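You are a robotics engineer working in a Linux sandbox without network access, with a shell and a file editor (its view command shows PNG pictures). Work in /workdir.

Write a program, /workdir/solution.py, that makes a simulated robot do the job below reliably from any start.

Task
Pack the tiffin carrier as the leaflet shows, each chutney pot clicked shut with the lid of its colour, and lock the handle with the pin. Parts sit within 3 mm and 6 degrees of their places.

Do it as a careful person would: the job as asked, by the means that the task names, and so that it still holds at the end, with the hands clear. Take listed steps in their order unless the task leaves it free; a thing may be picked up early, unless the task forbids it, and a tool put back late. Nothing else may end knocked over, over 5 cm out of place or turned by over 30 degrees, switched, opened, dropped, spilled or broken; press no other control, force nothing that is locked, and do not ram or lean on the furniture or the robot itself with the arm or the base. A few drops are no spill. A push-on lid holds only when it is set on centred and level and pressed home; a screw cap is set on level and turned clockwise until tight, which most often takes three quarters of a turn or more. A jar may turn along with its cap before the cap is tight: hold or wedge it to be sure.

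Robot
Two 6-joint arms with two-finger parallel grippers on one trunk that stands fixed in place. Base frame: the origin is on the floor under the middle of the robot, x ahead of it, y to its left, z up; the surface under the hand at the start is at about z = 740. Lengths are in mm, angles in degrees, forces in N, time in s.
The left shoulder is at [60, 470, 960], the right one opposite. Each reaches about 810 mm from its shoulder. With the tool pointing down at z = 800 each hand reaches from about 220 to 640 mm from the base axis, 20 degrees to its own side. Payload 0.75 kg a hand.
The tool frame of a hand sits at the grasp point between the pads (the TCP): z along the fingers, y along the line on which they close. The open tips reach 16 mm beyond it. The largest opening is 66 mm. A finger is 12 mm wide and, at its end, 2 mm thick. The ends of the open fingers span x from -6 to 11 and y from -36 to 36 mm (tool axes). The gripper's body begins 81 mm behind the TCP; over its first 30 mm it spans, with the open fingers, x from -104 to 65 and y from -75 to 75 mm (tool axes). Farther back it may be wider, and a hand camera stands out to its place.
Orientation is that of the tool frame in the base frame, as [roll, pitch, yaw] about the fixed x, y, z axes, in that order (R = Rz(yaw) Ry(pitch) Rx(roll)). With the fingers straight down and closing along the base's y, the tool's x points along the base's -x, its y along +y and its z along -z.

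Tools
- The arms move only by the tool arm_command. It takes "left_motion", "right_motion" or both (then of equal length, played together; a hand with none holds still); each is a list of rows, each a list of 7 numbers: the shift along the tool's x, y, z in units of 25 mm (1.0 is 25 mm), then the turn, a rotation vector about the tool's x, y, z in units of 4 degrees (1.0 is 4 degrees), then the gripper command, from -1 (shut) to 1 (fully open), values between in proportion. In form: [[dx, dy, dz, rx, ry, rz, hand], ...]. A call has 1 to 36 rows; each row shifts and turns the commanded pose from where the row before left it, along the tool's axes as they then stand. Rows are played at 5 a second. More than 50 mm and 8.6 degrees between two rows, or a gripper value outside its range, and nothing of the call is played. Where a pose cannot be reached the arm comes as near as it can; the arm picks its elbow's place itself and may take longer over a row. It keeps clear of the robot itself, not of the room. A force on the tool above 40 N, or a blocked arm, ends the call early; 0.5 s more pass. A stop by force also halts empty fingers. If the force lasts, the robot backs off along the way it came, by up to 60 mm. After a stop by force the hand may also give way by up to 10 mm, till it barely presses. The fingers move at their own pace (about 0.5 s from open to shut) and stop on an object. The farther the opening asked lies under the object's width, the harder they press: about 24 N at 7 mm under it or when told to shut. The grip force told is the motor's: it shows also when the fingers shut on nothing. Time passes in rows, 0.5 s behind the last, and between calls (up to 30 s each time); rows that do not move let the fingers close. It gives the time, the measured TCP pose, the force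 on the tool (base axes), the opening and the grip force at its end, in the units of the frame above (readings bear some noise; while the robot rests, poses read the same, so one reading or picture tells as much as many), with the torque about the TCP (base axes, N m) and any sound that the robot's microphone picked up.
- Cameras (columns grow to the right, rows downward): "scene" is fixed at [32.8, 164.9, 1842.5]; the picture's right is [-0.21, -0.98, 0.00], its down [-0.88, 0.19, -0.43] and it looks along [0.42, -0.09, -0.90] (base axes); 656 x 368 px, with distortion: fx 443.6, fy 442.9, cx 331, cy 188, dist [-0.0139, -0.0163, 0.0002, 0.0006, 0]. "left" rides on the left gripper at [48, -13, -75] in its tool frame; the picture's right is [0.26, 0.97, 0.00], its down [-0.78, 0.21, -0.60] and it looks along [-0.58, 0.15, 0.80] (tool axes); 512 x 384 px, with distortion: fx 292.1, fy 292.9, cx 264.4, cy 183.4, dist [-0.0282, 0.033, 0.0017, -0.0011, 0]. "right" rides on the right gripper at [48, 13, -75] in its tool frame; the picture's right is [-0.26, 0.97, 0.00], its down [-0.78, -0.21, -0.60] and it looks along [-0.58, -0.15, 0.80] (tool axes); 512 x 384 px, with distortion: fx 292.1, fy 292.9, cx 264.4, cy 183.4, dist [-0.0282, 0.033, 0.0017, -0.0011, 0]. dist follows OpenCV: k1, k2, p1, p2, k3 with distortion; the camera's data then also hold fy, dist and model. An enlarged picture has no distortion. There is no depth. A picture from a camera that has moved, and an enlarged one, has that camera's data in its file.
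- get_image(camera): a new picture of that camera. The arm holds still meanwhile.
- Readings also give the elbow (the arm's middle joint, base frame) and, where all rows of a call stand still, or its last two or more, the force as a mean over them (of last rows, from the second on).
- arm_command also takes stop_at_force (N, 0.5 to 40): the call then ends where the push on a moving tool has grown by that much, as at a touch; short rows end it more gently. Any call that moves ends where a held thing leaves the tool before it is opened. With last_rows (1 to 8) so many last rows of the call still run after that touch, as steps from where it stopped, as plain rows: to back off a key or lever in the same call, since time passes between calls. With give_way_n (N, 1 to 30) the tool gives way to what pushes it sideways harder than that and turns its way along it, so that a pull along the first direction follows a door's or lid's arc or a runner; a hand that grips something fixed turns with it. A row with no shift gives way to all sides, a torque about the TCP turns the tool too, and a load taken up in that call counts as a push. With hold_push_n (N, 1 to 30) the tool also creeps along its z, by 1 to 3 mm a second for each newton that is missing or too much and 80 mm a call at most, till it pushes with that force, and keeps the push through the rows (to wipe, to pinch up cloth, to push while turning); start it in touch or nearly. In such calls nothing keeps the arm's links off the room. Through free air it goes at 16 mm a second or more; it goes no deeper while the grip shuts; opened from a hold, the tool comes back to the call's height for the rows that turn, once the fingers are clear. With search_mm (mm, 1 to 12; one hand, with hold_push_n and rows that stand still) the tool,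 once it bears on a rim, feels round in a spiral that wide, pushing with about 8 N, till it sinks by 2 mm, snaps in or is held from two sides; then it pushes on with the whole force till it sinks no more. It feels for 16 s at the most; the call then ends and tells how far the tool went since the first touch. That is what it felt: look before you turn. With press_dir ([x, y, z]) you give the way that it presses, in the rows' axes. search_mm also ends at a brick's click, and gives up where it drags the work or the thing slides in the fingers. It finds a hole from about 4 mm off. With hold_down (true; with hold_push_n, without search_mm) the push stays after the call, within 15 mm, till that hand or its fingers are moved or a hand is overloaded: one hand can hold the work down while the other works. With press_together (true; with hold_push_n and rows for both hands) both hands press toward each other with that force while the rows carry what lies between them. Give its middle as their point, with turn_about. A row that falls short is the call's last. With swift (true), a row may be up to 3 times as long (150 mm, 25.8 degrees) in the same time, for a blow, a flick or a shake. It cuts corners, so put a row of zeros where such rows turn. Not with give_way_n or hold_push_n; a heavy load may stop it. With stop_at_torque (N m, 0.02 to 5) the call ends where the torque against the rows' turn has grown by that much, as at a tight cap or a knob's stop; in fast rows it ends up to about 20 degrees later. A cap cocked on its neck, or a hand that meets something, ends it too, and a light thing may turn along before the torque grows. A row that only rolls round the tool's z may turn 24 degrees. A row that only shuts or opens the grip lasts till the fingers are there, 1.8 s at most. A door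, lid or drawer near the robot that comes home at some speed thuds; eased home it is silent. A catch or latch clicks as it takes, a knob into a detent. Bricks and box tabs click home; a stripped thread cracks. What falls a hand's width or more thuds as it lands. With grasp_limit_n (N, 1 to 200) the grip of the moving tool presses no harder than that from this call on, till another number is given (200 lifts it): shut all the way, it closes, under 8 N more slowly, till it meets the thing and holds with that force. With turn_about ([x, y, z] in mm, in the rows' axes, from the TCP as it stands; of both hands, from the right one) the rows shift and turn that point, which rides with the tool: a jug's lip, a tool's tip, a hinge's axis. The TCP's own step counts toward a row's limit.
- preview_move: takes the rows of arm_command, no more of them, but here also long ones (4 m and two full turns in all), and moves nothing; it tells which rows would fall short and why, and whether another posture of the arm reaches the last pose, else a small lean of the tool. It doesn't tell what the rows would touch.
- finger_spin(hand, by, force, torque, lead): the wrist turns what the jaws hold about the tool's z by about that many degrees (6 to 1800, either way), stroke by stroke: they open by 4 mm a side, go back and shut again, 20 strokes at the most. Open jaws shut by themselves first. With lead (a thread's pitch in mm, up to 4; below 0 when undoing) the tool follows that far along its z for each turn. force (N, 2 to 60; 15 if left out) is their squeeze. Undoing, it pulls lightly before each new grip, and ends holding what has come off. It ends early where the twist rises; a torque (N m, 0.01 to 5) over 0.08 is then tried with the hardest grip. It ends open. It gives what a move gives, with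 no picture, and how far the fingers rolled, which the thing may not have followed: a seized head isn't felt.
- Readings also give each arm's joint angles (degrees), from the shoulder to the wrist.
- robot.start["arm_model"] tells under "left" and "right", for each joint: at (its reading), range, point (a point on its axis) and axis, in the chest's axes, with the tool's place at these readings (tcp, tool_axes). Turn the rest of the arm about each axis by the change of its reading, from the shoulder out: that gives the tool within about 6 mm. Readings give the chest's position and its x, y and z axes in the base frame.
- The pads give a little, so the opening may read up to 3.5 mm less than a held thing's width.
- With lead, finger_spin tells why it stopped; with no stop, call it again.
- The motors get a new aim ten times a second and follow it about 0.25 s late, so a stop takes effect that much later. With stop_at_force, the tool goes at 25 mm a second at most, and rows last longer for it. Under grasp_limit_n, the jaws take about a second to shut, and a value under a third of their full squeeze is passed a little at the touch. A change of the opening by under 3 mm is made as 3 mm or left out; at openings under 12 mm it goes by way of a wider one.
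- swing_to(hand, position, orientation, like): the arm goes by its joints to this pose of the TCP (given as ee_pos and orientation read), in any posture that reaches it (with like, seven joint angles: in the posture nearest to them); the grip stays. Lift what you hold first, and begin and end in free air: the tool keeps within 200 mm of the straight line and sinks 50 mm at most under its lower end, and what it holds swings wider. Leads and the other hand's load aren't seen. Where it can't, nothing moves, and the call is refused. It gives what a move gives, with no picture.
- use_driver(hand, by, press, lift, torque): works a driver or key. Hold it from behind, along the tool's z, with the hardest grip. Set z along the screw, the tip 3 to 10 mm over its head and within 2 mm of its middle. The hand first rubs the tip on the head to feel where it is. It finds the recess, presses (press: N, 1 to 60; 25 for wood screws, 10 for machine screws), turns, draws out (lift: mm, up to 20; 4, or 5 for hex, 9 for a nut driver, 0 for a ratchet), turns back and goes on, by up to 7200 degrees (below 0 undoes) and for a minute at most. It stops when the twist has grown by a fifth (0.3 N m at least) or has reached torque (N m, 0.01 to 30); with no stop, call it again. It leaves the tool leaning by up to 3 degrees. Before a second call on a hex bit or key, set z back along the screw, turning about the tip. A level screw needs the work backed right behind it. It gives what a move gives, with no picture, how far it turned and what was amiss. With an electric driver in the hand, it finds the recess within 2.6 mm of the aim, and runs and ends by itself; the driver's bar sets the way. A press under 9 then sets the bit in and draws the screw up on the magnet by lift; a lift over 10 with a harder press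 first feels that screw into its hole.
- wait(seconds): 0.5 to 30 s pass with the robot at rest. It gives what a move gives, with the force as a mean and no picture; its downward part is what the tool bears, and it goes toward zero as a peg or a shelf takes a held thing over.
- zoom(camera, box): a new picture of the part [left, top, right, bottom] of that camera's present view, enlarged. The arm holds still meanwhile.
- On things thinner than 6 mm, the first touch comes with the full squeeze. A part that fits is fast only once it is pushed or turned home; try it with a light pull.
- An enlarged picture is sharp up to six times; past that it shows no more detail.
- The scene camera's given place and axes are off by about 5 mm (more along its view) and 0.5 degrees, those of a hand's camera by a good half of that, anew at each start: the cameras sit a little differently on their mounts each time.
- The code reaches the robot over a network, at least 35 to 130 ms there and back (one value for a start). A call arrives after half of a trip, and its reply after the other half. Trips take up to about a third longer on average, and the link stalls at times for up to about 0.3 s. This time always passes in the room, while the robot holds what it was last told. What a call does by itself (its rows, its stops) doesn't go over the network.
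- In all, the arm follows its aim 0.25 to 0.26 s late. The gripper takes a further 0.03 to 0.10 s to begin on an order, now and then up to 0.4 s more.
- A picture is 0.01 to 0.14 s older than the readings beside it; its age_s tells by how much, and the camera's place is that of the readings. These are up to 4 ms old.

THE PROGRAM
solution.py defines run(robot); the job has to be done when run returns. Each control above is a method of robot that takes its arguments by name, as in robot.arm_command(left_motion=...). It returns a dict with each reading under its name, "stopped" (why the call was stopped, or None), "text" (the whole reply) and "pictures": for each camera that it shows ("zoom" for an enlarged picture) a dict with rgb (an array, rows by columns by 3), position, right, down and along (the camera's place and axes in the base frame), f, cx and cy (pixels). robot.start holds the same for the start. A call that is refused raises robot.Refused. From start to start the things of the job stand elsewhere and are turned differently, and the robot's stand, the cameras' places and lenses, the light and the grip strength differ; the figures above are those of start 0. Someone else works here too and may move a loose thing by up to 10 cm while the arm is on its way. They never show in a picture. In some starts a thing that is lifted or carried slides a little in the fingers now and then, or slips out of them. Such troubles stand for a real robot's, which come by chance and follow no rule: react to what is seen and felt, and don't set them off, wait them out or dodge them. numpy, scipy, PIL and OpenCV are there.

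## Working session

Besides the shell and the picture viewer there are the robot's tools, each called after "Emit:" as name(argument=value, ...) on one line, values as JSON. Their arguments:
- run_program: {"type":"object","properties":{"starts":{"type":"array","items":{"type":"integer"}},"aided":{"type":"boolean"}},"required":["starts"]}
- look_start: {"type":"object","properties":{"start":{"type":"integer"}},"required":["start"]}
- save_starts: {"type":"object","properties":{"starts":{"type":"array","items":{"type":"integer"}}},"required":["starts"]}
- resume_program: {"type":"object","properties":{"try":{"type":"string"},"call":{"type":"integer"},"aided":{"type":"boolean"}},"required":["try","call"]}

Start 0 reads:
time_s: 0.0
left_ee_pos: [328.2, 131.2, 1055.6]
left_orientation: [179.3, -0.6, 179.8]
left_contact_force: [-0.4, -0.6, 0.3]
left_wrist_torque: [0.0, -0.05, -0.01]
left_opening: 66.0
left_finger_force: 0.1
left_joint angles: [51.6, 15.2, 0.0, 70.7, 0.0, 95.0, 51.4]
left_elbow: [144.2, 363.0, 1233.9]
right_ee_pos: [379.9, -170.5, 982.1]
right_orientation: [-179.4, -0.6, -179.8]
right_contact_force: [-0.1, 0.2, 0.1]
right_wrist_torque: [0.03, 0.02, -0.02]
right_opening: 66.0
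right_finger_force: 0.1
right_joint angles: [43.1, 17.1, 0.0, 82.0, 0.0, 81.8, 42.8]
right_elbow: [166.1, -371.0, 1229.2]
chest position: [0.0, 0.0, 960.0]
chest axes: [[1.0, 0.0, 0.0], [0.0, 1.0, 0.0], [0.0, 0.0, 1.0]]
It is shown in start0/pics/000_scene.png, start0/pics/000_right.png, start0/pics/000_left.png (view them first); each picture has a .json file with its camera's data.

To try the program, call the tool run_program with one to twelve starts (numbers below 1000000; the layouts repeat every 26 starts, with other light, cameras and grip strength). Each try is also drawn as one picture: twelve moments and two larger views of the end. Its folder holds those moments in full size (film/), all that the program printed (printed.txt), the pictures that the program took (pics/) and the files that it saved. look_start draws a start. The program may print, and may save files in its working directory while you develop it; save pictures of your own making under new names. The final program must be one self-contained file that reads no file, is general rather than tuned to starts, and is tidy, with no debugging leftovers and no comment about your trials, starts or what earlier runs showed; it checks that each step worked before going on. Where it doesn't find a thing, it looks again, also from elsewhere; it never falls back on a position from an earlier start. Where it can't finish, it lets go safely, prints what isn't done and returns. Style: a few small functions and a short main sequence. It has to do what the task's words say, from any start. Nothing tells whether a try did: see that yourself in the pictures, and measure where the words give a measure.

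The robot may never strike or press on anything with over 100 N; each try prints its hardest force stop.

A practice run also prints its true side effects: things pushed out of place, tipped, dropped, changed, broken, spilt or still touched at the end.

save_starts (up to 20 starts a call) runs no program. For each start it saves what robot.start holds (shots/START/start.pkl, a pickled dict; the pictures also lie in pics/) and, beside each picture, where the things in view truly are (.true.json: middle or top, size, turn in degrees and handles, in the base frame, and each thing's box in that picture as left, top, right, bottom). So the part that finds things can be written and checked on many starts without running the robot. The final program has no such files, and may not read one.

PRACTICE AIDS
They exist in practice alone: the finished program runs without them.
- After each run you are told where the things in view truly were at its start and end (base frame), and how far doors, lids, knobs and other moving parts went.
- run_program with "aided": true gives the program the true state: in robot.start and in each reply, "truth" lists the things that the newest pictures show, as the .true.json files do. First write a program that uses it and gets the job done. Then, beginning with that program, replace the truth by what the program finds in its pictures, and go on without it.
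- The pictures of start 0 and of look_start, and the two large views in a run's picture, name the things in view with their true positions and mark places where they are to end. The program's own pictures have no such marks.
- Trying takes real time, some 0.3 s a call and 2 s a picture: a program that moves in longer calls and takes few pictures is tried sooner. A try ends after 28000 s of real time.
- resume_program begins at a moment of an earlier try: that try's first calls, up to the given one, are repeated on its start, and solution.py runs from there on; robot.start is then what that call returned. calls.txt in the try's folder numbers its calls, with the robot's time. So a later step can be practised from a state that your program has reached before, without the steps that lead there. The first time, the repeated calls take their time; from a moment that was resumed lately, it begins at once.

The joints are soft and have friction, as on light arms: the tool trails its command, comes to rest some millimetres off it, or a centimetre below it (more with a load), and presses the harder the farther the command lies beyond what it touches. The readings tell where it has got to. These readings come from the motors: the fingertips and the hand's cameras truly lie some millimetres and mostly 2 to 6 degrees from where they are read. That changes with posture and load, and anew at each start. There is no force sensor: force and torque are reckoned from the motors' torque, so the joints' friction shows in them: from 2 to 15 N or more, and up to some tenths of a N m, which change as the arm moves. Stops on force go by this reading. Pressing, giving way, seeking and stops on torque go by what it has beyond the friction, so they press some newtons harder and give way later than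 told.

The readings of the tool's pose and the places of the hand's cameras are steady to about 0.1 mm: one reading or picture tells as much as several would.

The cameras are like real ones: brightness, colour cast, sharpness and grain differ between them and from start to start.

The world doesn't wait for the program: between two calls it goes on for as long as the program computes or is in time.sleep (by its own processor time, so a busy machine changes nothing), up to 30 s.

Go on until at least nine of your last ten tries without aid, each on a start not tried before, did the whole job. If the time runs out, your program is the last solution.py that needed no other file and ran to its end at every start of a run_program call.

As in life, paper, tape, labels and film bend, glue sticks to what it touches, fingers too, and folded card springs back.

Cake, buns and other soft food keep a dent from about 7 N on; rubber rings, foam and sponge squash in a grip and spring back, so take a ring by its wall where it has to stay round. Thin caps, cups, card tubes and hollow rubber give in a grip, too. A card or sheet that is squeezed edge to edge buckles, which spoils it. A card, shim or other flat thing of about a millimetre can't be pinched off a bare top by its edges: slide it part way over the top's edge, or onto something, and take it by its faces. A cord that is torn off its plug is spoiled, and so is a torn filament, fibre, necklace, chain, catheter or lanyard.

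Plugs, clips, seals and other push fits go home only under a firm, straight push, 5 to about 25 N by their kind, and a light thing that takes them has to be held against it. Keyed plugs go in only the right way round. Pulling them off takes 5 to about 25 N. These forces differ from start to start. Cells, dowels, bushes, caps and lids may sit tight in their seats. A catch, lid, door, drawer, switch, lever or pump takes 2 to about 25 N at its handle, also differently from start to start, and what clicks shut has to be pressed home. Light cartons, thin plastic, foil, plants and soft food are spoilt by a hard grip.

```bash
cd /workdir; ls -laR . | head -50; cat start0/pics/*.json; nproc; free -g; python3 -c "import cv2, scipy, numpy; print(cv2.__version__, scipy.__version__, numpy.__version__)"; pip list 2>/dev/null
```

```text
.:
total 16
drwxr-xr-x  4 agent agent 4096 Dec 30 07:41 .
drwxr-xr-x 22 root  root  4096 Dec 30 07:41 ..
drwxr-xr-x  2 agent agent 4096 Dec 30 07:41 pics
drwxr-xr-x  3 agent agent 4096 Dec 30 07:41 start0

./pics:
total 8
drwxr-xr-x 2 agent agent 4096 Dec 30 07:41 .
drwxr-xr-x 4 agent agent 4096 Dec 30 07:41 ..

./start0:
total 12
drwxr-xr-x 3 agent agent 4096 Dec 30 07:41 .
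drwxr-xr-x 4 agent agent 4096 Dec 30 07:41 ..
drwxr-xr-x 2 agent agent 4096 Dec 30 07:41 pics

./start0/pics:
total 908
drwxr-xr-x 2 agent agent   4096 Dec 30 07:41 .
drwxr-xr-x 3 agent agent   4096 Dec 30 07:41 ..
-rw-r--r-- 1 agent agent    272 Jan  1  1970 000_left.json
-rw-r--r-- 1 agent agent 296144 Jan  1  1970 000_left.png
-rw-r--r-- 1 agent agent    276 Jan  1  1970 000_right.json
-rw-r--r-- 1 agent agent 265355 Jan  1  1970 000_right.png
-rw-r--r-- 1 agent agent    274 Jan  1  1970 000_scene.json
-rw-r--r-- 1 agent agent 343293 Jan  1  1970 000_scene.png
{"position": [280.0, 117.2, 1131.4], "right": [-0.2534, 0.9672, 0.0157], "down": [0.7831, 0.1957, 0.5903], "along": [0.5678, 0.1619, -0.807], "f": 292.1, "cx": 264.4, "cy": 183.4, "fy": 292.9, "dist": [-0.0282, 0.033, 0.0017, -0.0011, 0], "model": "radial", "age_s": 0.04}{"position": [332.3, -156.7, 1056.1], "right": [0.2517, 0.9678, -0.0125], "down": [0.7841, -0.1963, 0.5889], "along": [0.5674, -0.158, -0.8081], "f": 292.1, "cx": 264.4, "cy": 183.4, "fy": 292.9, "dist": [-0.0282, 0.033, 0.0017, -0.0011, 0], "model": "radial", "age_s": 0.054}{"position": [32.8, 164.9, 1842.5], "right": [-0.2073, -0.9783, 0.0], "down": [-0.8839, 0.1873, -0.4285], "along": [0.4192, -0.0888, -0.9035], "f": 443.6, "cx": 331.0, "cy": 188.0, "fy": 442.9, "dist": [-0.0139, -0.0163, 0.0002, 0.0006, 0], "model": "radial", "age_s": 0.04}2
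               total        used        free      shared  buff/cache   available
Mem:               3           0           3           0           0           3
Swap:              0           0           0
4.12.0 1.16.1 2.3.5
```

View /workdir/start0/pics/000_scene.png

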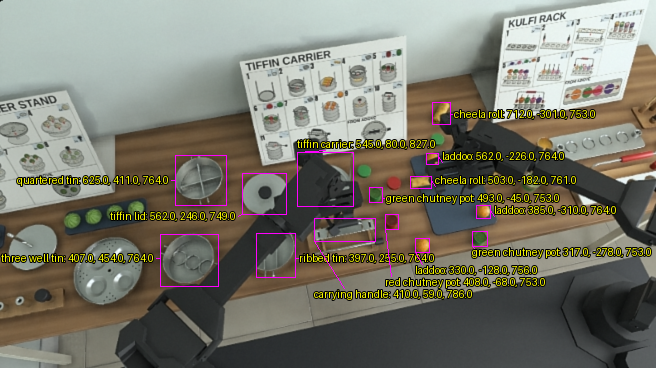

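View /workdir/start0/pics/000_right.png

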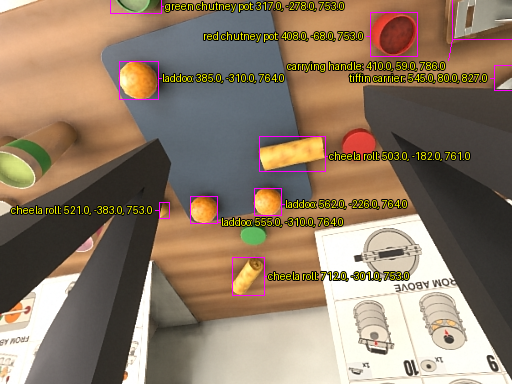

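View /workdir/start0/pics/000_left.png

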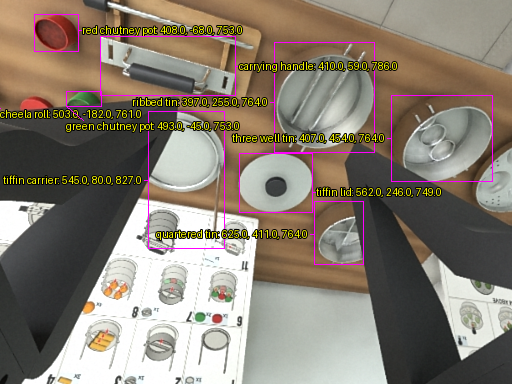

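```bash
cd /workdir; cat > solution.py <<'EOF'
import pickle
def run(robot):
    s = robot.start
    for k, v in s.items():
        if k not in ("pictures",):
            print(k, ":", v)
    for k, v in s["pictures"].items():
        print(k, {a: (b if a != "rgb" else b.shape) for a, b in v.items()})
    r = robot.zoom(camera="scene", box=[235, 30, 425, 170])
    print(r["text"])
    print({a: (b if a != "rgb" else b.shape) for a, b in r["pictures"]["zoom"].items()})
    r = robot.zoom(camera="scene", box=[235, 50, 335, 125])
    r = robot.zoom(camera="scene", box=[320, 35, 420, 110])
    r = robot.zoom(camera="scene", box=[245, 95, 345, 170])
    r = robot.zoom(camera="scene", box=[325, 80, 425, 155])
    r = robot.zoom(camera="scene", box=[150, 140, 350, 290])
    r = robot.zoom(camera="scene", box=[300, 100, 520, 265])
    print([m for m in dir(robot) if not m.startswith("__")])
EOF
```

```text
(no output)
```

Emit:
run_program(starts=[0], aided=true)

```text
start 0: the program ran to its end; ended at 0 s after 7 calls; force stops 0; side effects: none; picture: runs/001_start0/film.png
truly, at the start (base frame, mm): tiffin carrier middle [545.0, 80.0, 827.0], turned -90.0 degrees; ribbed tin middle [397.0, 255.0, 764.0], turned 171.0 degrees; three well tin middle [407.0, 454.0, 764.0], turned -120.0 degrees; quartered tin middle [625.0, 411.0, 764.0], turned -175.0 degrees; cheela roll middle [712.0, -301.0, 753.0], turned -41.0 degrees; cheela roll middle [521.0, -383.0, 753.0], turned 14.0 degrees; cheela roll middle [503.0, -182.0, 761.0], turned -91.0 degrees; laddoo middle [385.0, -310.0, 764.0], turned -90.0 degrees; laddoo middle [330.0, -128.0, 756.0], turned -4.0 degrees; laddoo middle [555.0, -310.0, 764.0], turned -90.0 degrees; laddoo middle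 [562.0, -226.0, 764.0], turned -90.0 degrees; green chutney pot middle [493.0, -45.0, 753.0], turned 96.0 degrees; red chutney pot middle [408.0, -68.0, 753.0], turned 149.0 degrees; green chutney pot middle [317.0, -278.0, 753.0], turned 2.0 degrees; tiffin lid middle [562.0, 246.0, 749.0], turned -87.0 degrees; carrying handle middle [410.0, 59.0, 786.0], turned -90.0 degrees
truly, at the end (base frame, mm): tiffin carrier middle [545.0, 80.0, 827.0], turned -90.0 degrees; ribbed tin middle [397.0, 255.0, 764.0], turned 171.0 degrees; three well tin middle [407.0, 454.0, 764.0], turned -120.0 degrees; quartered tin middle [625.0, 411.0, 764.0], turned -175.0 degrees; cheela roll middle [712.0, -301.0, 753.0], turned -41.0 degrees; cheela roll middle [521.0, -383.0, 753.0], turned 14.0 degrees; cheela roll middle [503.0, -182.0, 761.0], turned -91.0 degrees; laddoo middle [385.0, -310.0, 764.0], turned -90.0 degrees; laddoo middle [330.0, -128.0, 756.0], turned -4.0 degrees; laddoo middle [555.0, -310.0, 764.0], turned -90.0 degrees; laddoo middle [562.0, -226.0, 764.0], turned -90.0 degrees; green chutney pot middle [493.0, -45.0, 753.0], turned 96.0 degrees; red chutney pot middle [408.0, -68.0, 753.0], turned 149.0 degrees; green chutney pot middle [317.0, -278.0, 753.0], turned 2.0 degrees; tiffin lid middle [562.0, 246.0, 749.0], turned -87.0 degrees; carrying handle middle [410.0, 59.0, 786.0], turned -90.0 degrees
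 130.0, 190.5]], 'axis': [[0.0, 0.0, -1.0], [0.7841, 0.6206, 0.0], [0.0, 0.0, 0.0], [0.7841, 0.6206, 0.0], [-0.619, 0.7821, -0.071], [0.7841, 0.6206, -0.0004], [0.0105, -0.0127, 0.9999]], 'slides': [False, False, False, False, False, False, False], 'tcp': [328.1, 131.2, 95.5], 'tool_axes': [[-0.9999, 0.0026, 0.0097], [0.0028, 0.9999, 0.0127], [-0.0097, 0.0127, -0.9999]]}, 'right': {'at': [43.1, 17.09, 0.0, 82.01, 0.03, 81.76, 42.81], 'range': [[-175.0, 175.0], [-104.0, 70.0], [0.0, 0.0], [2.0, 178.0], [-175.0, 175.0], [-105.0, 126.0], [-175.0, 175.0]], 'point': [[60.0, -470.0, -48.1], [60.0, -470.0, 0.0], [60.0, -470.0, 0.0], [165.9, -370.9, 269.3], [310.1, -236.0, 237.6], [382.2, -168.5, 221.8], [381.0, -169.5, 117.1]], 'axis': [[0.0, 0.0, 1.0], [-0.6833, 0.7302, 0.0], [0.0, 0.0, 0.0], [-0.6833, 0.7302, 0.0], [0.721, 0.6747, -0.1581], [-0.6832, 0.7302, 0.0005], [-0.0113, -0.0099, -0.9999]], 'slides': [False, False, False, False, False, False, False], 'tcp': [380.0, -170.5, 22.1], 'tool_axes': [[-0.9999, -0.0041, 0.0105], [-0.0042, 0.9999, -0.0099], [-0.0105, -0.0099, -0.9999]]}}
scene {'position': array([  32.8,  164.9, 1842.5]), 'right': array([-0.2073, -0.9783,  0.    ]), 'down': array([-0.8839,  0.1873, -0.4285]), 'along': array([ 0.4192, -0.0888, -0.9035]), 'f': 443.6, 'cx': 331.0, 'cy': 188.0, 'fy': 442.9, 'dist': array([-0.0139, -0.0163,  0.0002,  0.0006,  0.    ]), 'model': 'radial', 'age_s': 0.04, 'rgb': (368, 656, 3)}
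right {'position': array([ 332.3, -156.7, 1056.1]), 'right': array([ 0.2517,  0.9678, -0.0125]), 'down': array([ 0.7841, -0.1963,  0.5889]), 'along': array([ 0.5674, -0.158 , -0.8081]), 'f': 292.1, 'cx': 264.4, 'cy': 183.4, 'fy': 292.9, 'dist': array([-0.0282,  0.033 ,  0.0017, -0.0011,  0.    ]), 'model': 'radial', 'age_s': 0.054, 'rgb': (384, 512, 3)}
left {'position': array([ 280. ,  117.2, 1131.4]), 'right': array([-0.2534,  0.9672,  0.0157]), 'down': array([0.7831, 0.1957, 0.5903]), 'along': array([ 0.5678,  0.1619, -0.807 ]), 'f': 292.1, 'cx': 264.4, 'cy': 183.4, 'fy': 292.9, 'dist': array([-0.0282,  0.033 ,  0.0017, -0.0011,  0.    ]), 'model': 'radial', 'age_s': 0.04, 'rgb': (384, 512, 3)}
2.65 times; it has an f, cx and cy of its own
{'position': array([  32.8,  164.9, 1842.5]), 'right': array([-0.2073, -0.9783,  0.    ]), 'down': array([-0.8839,  0.1873, -0.4285]), 'along': array([ 0.4192, -0.0888, -0.9035]), 'f': 1175.7, 'cx': 330.8, 'cy': 420.6, 'age_s': 0.024, 'rgb': (373, 656, 3)}
['Refused', '_answer', '_n', 'start']
```

Emit:
save_starts(starts=[0,1,2,3,4,5,6,7,8,9,10,11,12])

```text
shots/0: start.pkl, pics/000_scene.true.json, pics/000_right.true.json, pics/000_left.true.json
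shots/1: start.pkl, pics/000_scene.true.json, pics/000_right.true.json, pics/000_left.true.json
shots/2: start.pkl, pics/000_scene.true.json, pics/000_right.true.json, pics/000_left.true.json
shots/3: start.pkl, pics/000_scene.true.json, pics/000_right.true.json, pics/000_left.true.json
shots/4: start.pkl, pics/000_scene.true.json, pics/000_right.true.json, pics/000_left.true.json
shots/5: start.pkl, pics/000_scene.true.json, pics/000_right.true.json, pics/000_left.true.json
shots/6: start.pkl, pics/000_scene.true.json, pics/000_right.true.json, pics/000_left.true.json
shots/7: start.pkl, pics/000_scene.true.json, pics/000_right.true.json, pics/000_left.true.json
shots/8: start.pkl, pics/000_scene.true.json, pics/000_right.true.json, pics/000_left.true.json
shots/9: start.pkl, pics/000_scene.true.json, pics/000_right.true.json, pics/000_left.true.json
shots/10: start.pkl, pics/000_scene.true.json, pics/000_right.true.json, pics/000_left.true.json
shots/11: start.pkl, pics/000_scene.true.json, pics/000_right.true.json, pics/000_left.true.json
shots/12: start.pkl, pics/000_scene.true.json, pics/000_right.true.json, pics/000_left.true.json
```

```bash
cd /workdir; ls -R runs/001_start0 | head -60; cat runs/001_start0/printed.txt; cat shots/0/pics/000_scene.true.json
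```

```text
runs/001_start0:
calls.txt
film
film.png
pics
printed.txt
solution.py

runs/001_start0/film:
00_0s.png
01_0s.png
02_0s.png
03_0s.png
04_0s.png
05_0s.png
06_0s.png
07_0s.png
08_0s.png
09_0s.png
10_0s.png
11_0s.png

runs/001_start0/pics:
000_left.json
000_left.png
000_right.json
000_right.png
000_scene.json
000_scene.png
001_zoom.json
001_zoom.png
002_zoom.json
002_zoom.png
003_zoom.json
003_zoom.png
004_zoom.json
004_zoom.png
005_zoom.json
005_zoom.png
006_zoom.json
006_zoom.png
007_zoom.json
007_zoom.png
stopped : None
text : time_s: 0.0
left_ee_pos: [328.2, 131.2, 1055.6]
left_orientation: [179.3, -0.6, 179.8]
left_contact_force: [-0.4, -0.6, 0.3]
left_wrist_torque: [0.0, -0.05, -0.01]
left_opening: 66.0
left_finger_force: 0.1
left_joint angles: [51.6, 15.2, 0.0, 70.7, 0.0, 95.0, 51.4]
left_elbow: [144.2, 363.0, 1233.9]
right_ee_pos: [379.9, -170.5, 982.1]
right_orientation: [-179.4, -0.6, -179.8]
right_contact_force: [-0.1, 0.2, 0.1]
right_wrist_torque: [0.03, 0.02, -0.02]
right_opening: 66.0
right_finger_force: 0.1
right_joint angles: [43.1, 17.1, 0.0, 82.0, 0.0, 81.8, 42.8]
right_elbow: [166.1, -371.0, 1229.2]
chest position: [0.0, 0.0, 960.0]
chest axes: [[1.0, 0.0, 0.0], [0.0, 1.0, 0.0], [0.0, 0.0, 1.0]]
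time_s : 0.0
left_ee_pos : [328.2, 131.2, 1055.6]
left_orientation : [179.3, -0.6, 179.8]
left_contact_force : [-0.4, -0.6, 0.3]
left_wrist_torque : [0.0, -0.05, -0.01]
left_opening : 66.0
left_finger_force : 0.1
left_joint angles : [51.6, 15.2, 0.0, 70.7, 0.0, 95.0, 51.4]
left_elbow : [144.2, 363.0, 1233.9]
right_ee_pos : [379.9, -170.5, 982.1]
right_orientation : [-179.4, -0.6, -179.8]
right_contact_force : [-0.1, 0.2, 0.1]
right_wrist_torque : [0.03, 0.02, -0.02]
right_opening : 66.0
right_finger_force : 0.1
right_joint angles : [43.1, 17.1, 0.0, 82.0, 0.0, 81.8, 42.8]
right_elbow : [166.1, -371.0, 1229.2]
chest position : [0.0, 0.0, 960.0]
chest axes : [[1.0, 0.0, 0.0], [0.0, 1.0, 0.0], [0.0, 0.0, 1.0]]
truth : [{'name': 'tiffin carrier', 'centre': [545.0, 80.0, 827.0], 'size': [144.0, 144.0, 174.0], 'yaw': -90.0, 'tilt': 0, 'foot_top_z': [740.0, 914.0]}, {'name': 'ribbed tin', 'centre': [397.0, 255.0, 764.0], 'size': [150.0, 123.0, 48.0], 'yaw': 171.0, 'tilt': 0, 'foot_top_z': [740.0, 788.0]}, {'name': 'three well tin', 'centre': [407.0, 454.0, 764.0], 'size': [150.0, 123.0, 48.0], 'yaw': -120.0, 'tilt': 0, 'foot_top_z': [740.0, 788.0]}, {'name': 'quartered tin', 'centre': [625.0, 411.0, 764.0], 'size': [150.0, 123.0, 48.0], 'yaw': -175.0, 'tilt': 0, 'foot_top_z': [740.0, 788.0]}, {'name': 'cheela roll', 'centre': [712.0, -301.0, 753.0], 'size': [69.0, 26.0, 25.0], 'yaw': -41.0, 'tilt': 0, 'foot_top_z': [740.0, 765.0]}, {'name': 'cheela roll', 'centre': [521.0, -383.0, 753.0], 'size': [69.0, 26.0, 25.0], 'yaw': 14.0, 'tilt': 0, 'foot_top_z': [740.0, 765.0]}, {'name': 'cheela roll', 'centre': [503.0, -182.0, 761.0], 'size': [69.0, 26.0, 25.0], 'yaw': -91.0, 'tilt': 0, 'foot_top_z': [748.0, 773.0]}, {'name': 'laddoo', 'centre': [385.0, -310.0, 764.0], 'size': [34.0, 34.0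, 33.0], 'yaw': -90.0, 'tilt': 0, 'foot_top_z': [748.0, 781.0]}, {'name': 'laddoo', 'centre': [330.0, -128.0, 756.0], 'size': [34.0, 34.0, 33.0], 'yaw': -4.0, 'tilt': 0, 'foot_top_z': [740.0, 773.0]}, {'name': 'laddoo', 'centre': [555.0, -310.0, 764.0], 'size': [34.0, 34.0, 33.0], 'yaw': -90.0, 'tilt': 0, 'foot_top_z': [748.0, 781.0]}, {'name': 'laddoo', 'centre': [562.0, -226.0, 764.0], 'size': [34.0, 34.0, 33.0], 'yaw': -90.0, 'tilt': 0, 'foot_top_z': [748.0, 781.0]}, {'name': 'green chutney pot', 'centre': [493.0, -45.0, 753.0], 'size': [32.0, 32.0, 27.0], 'yaw': 96.0, 'tilt': 0, 'foot_top_z': [740.0, 767.0]}, {'name': 'red chutney pot', 'centre': [408.0, -68.0, 753.0], 'size': [32.0, 32.0, 27.0], 'yaw': 149.0, 'tilt': 0, 'foot_top_z': [740.0, 767.0]}, {'name': 'green chutney pot', 'centre': [317.0, -278.0, 753.0], 'size': [32.0, 32.0, 27.0], 'yaw': 2.0, 'tilt': 0, 'foot_top_z': [740.0, 767.0]}, {'name': 'tiffin lid', 'centre': [562.0, 246.0, 749.0], 'size': [124.0, 124.0, 19.0], 'yaw': -87.0, 'tilt': 0, 'foot_top_z': [740.0, 759.0]}, {'name': 'carrying handle', 'centre': [410.0, 59.0, 786.0], 'size': [156.0, 28.0, 53.0], 'yaw': -90.0, 'tilt': 0, 'foot_top_z': [760.0, 813.0]}]
arm_model : {'left': {'at': [51.64, 15.18, 0.01, 70.75, 0.02, 95.02, 51.44], 'range': [[-175.0, 175.0], [-104.0, 70.0], [0.0, 0.0], [2.0, 178.0], [-175.0, 175.0], [-105.0, 126.0], [-175.0, 175.0]], 'point': [[60.0, 470.0, -48.0], [60.0, 470.0, 0.0], [60.0, 470.0, 0.0], [144.4, 363.3, 273.9], [268.2, 206.9, 288.1], [330.1, 128.7, 295.2], [329.0, 130.0, 190.5]], 'axis': [[0.0, 0.0, -1.0], [0.7841, 0.6206, 0.0], [0.0, 0.0, 0.0], [0.7841, 0.6206, 0.0], [-0.619, 0.7821, -0.071], [0.7841, 0.6206, -0.0004], [0.0105, -0.0127, 0.9999]], 'slides': [False, False, False, False, False, False, False], 'tcp':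 [328.1, 131.2, 95.5], 'tool_axes': [[-0.9999, 0.0026, 0.0097], [0.0028, 0.9999, 0.0127], [-0.0097, 0.0127, -0.9999]]}, 'right': {'at': [43.1, 17.09, 0.0, 82.01, 0.03, 81.76, 42.81], 'range': [[-175.0, 175.0], [-104.0, 70.0], [0.0, 0.0], [2.0, 178.0], [-175.0, 175.0], [-105.0, 126.0], [-175.0, 175.0]], 'point': [[60.0, -470.0, -48.1], [60.0, -470.0, 0.0], [60.0, -470.0, 0.0], [165.9, -370.9, 269.3], [310.1, -236.0, 237.6], [382.2, -168.5, 221.8], [381.0, -169.5, 117.1]], 'axis': [[0.0, 0.0, 1.0], [-0.6833, 0.7302, 0.0], [0.0, 0.0, 0.0], [-0.6833, 0.7302, 0.0], [0.721, 0.6747, -0.1581], [-0.6832, 0.7302, 0.0005], [-0.0113, -0.0099, -0.9999]], 'slides': [False, False, False, False, False, False, False], 'tcp': [380.0, -170.5, 22.1], 'tool_axes': [[-0.9999, -0.0041, 0.0105], [-0.0042, 0.9999, -0.0099], [-0.0105, -0.0099, -0.9999]]}}
scene {'position': array([  32.8,  164.9, 1842.5]), 'right': array([-0.2073, -0.9783,  0.    ]), 'down': array([-0.8839,  0.1873, -0.4285]), 'along': array([ 0.4192, -0.0888, -0.9035]), 'f': 443.6, 'cx': 331.0, 'cy': 188.0, 'fy': 442.9, 'dist': array([-0.0139, -0.0163,  0.0002,  0.0006,  0.    ]), 'model': 'radial', 'age_s': 0.04, 'rgb': (368, 656, 3)}
right {'position': array([ 332.3, -156.7, 1056.1]), 'right': array([ 0.2517,  0.9678, -0.0125]), 'down': array([ 0.7841, -0.1963,  0.5889]), 'along': array([ 0.5674, -0.158 , -0.8081]), 'f': 292.1, 'cx': 264.4, 'cy': 183.4, 'fy': 292.9, 'dist': array([-0.0282,  0.033 ,  0.0017, -0.0011,  0.    ]), 'model': 'radial', 'age_s': 0.054, 'rgb': (384, 512, 3)}
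left {'position': array([ 280. ,  117.2, 1131.4]), 'right': array([-0.2534,  0.9672,  0.0157]), 'down': array([0.7831, 0.1957, 0.5903]), 'along': array([ 0.5678,  0.1619, -0.807 ]), 'f': 292.1, 'cx': 264.4, 'cy': 183.4, 'fy': 292.9, 'dist': array([-0.0282,  0.033 ,  0.0017, -0.0011,  0.    ]), 'model': 'radial', 'age_s': 0.04, 'rgb': (384, 512, 3)}
2.65 times; it has an f, cx and cy of its own
{'position': array([  32.8,  164.9, 1842.5]), 'right': array([-0.2073, -0.9783,  0.    ]), 'down': array([-0.8839,  0.1873, -0.4285]), 'along': array([ 0.4192, -0.0888, -0.9035]), 'f': 1175.7, 'cx': 330.8, 'cy': 420.6, 'age_s': 0.024, 'rgb': (373, 656, 3)}
['Refused', '_answer', '_n', 'start']
{"time_s": 0.0, "things": [{"name": "tiffin carrier", "centre": [545.0, 80.0, 827.0], "size": [144.0, 144.0, 174.0], "yaw": -90.0, "tilt": 0, "foot_top_z": [740.0, 914.0], "box": [297, 152, 353, 206]}, {"name": "ribbed tin", "centre": [397.0, 255.0, 764.0], "size": [150.0, 123.0, 48.0], "yaw": 171.0, "tilt": 0, "foot_top_z": [740.0, 788.0], "box": [256, 233, 295, 277]}, {"name": "three well tin", "centre": [407.0, 454.0, 764.0], "size": [150.0, 123.0, 48.0], "yaw": -120.0, "tilt": 0, "foot_top_z": [740.0, 788.0], "box": [160, 234, 218, 286]}, {"name": "quartered tin", "centre": [625.0, 411.0, 764.0], "size": [150.0, 123.0, 48.0], "yaw": -175.0, "tilt": 0, "foot_top_z": [740.0, 788.0], "box": [175, 155, 226, 205]}, {"name": "cheela roll", "centre": [712.0, -301.0, 753.0], "size": [69.0, 26.0, 25.0], "yaw": -41.0, "tilt": 0, "foot_top_z": [740.0, 765.0], "box": [432, 102, 450, 124]}, {"name": "cheela roll", "centre": [521.0, -383.0, 753.0], "size": [69.0, 26.0, 25.0], "yaw": 14.0, "tilt": 0, "foot_top_z": [740.0, 765.0]}, {"name": "cheela roll", "centre": [503.0, -182.0, 761.0], "size": [69.0,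 26.0, 25.0], "yaw": -91.0, "tilt": 0, "foot_top_z": [748.0, 773.0], "box": [410, 176, 431, 188]}, {"name": "laddoo", "centre": [385.0, -310.0, 764.0], "size": [34.0, 34.0, 33.0], "yaw": -90.0, "tilt": 0, "foot_top_z": [748.0, 781.0], "box": [476, 205, 490, 218]}, {"name": "laddoo", "centre": [330.0, -128.0, 756.0], "size": [34.0, 34.0, 33.0], "yaw": -4.0, "tilt": 0, "foot_top_z": [740.0, 773.0], "box": [415, 238, 429, 252]}, {"name": "laddoo", "centre": [555.0, -310.0, 764.0], "size": [34.0, 34.0, 33.0], "yaw": -90.0, "tilt": 0, "foot_top_z": [748.0, 781.0]}, {"name": "laddoo", "centre": [562.0, -226.0, 764.0], "size": [34.0, 34.0, 33.0], "yaw": -90.0, "tilt": 0, "foot_top_z": [748.0, 781.0], "box": [426, 153, 438, 164]}, {"name": "green chutney pot", "centre": [493.0, -45.0, 753.0], "size": [32.0, 32.0, 27.0], "yaw": 96.0, "tilt": 0, "foot_top_z": [740.0, 767.0], "box": [369, 187, 382, 202]}, {"name": "red chutney pot", "centre": [408.0, -68.0, 753.0], "size": [32.0, 32.0, 27.0], "yaw": 149.0, "tilt": 0, "foot_top_z": [740.0, 767.0], "box": [385, 214, 398, 229]}, {"name": "green chutney pot", "centre": [317.0, -278.0, 753.0], "size": [32.0, 32.0, 27.0], "yaw": 2.0, "tilt": 0, "foot_top_z": [740.0, 767.0], "box": [472, 231, 487, 246]}, {"name": "tiffin lid", "centre": [562.0, 246.0, 749.0], "size": [124.0, 124.0, 19.0], "yaw": -87.0, "tilt": 0, "foot_top_z": [740.0, 759.0], "box": [242, 173, 286, 214]}, {"name": "carrying handle", "centre": [410.0, 59.0, 786.0], "size": [156.0, 28.0, 53.0], "yaw": -90.0, "tilt": 0, "foot_top_z": [760.0, 813.0], "box": [314, 218, 375, 241]}]}
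```

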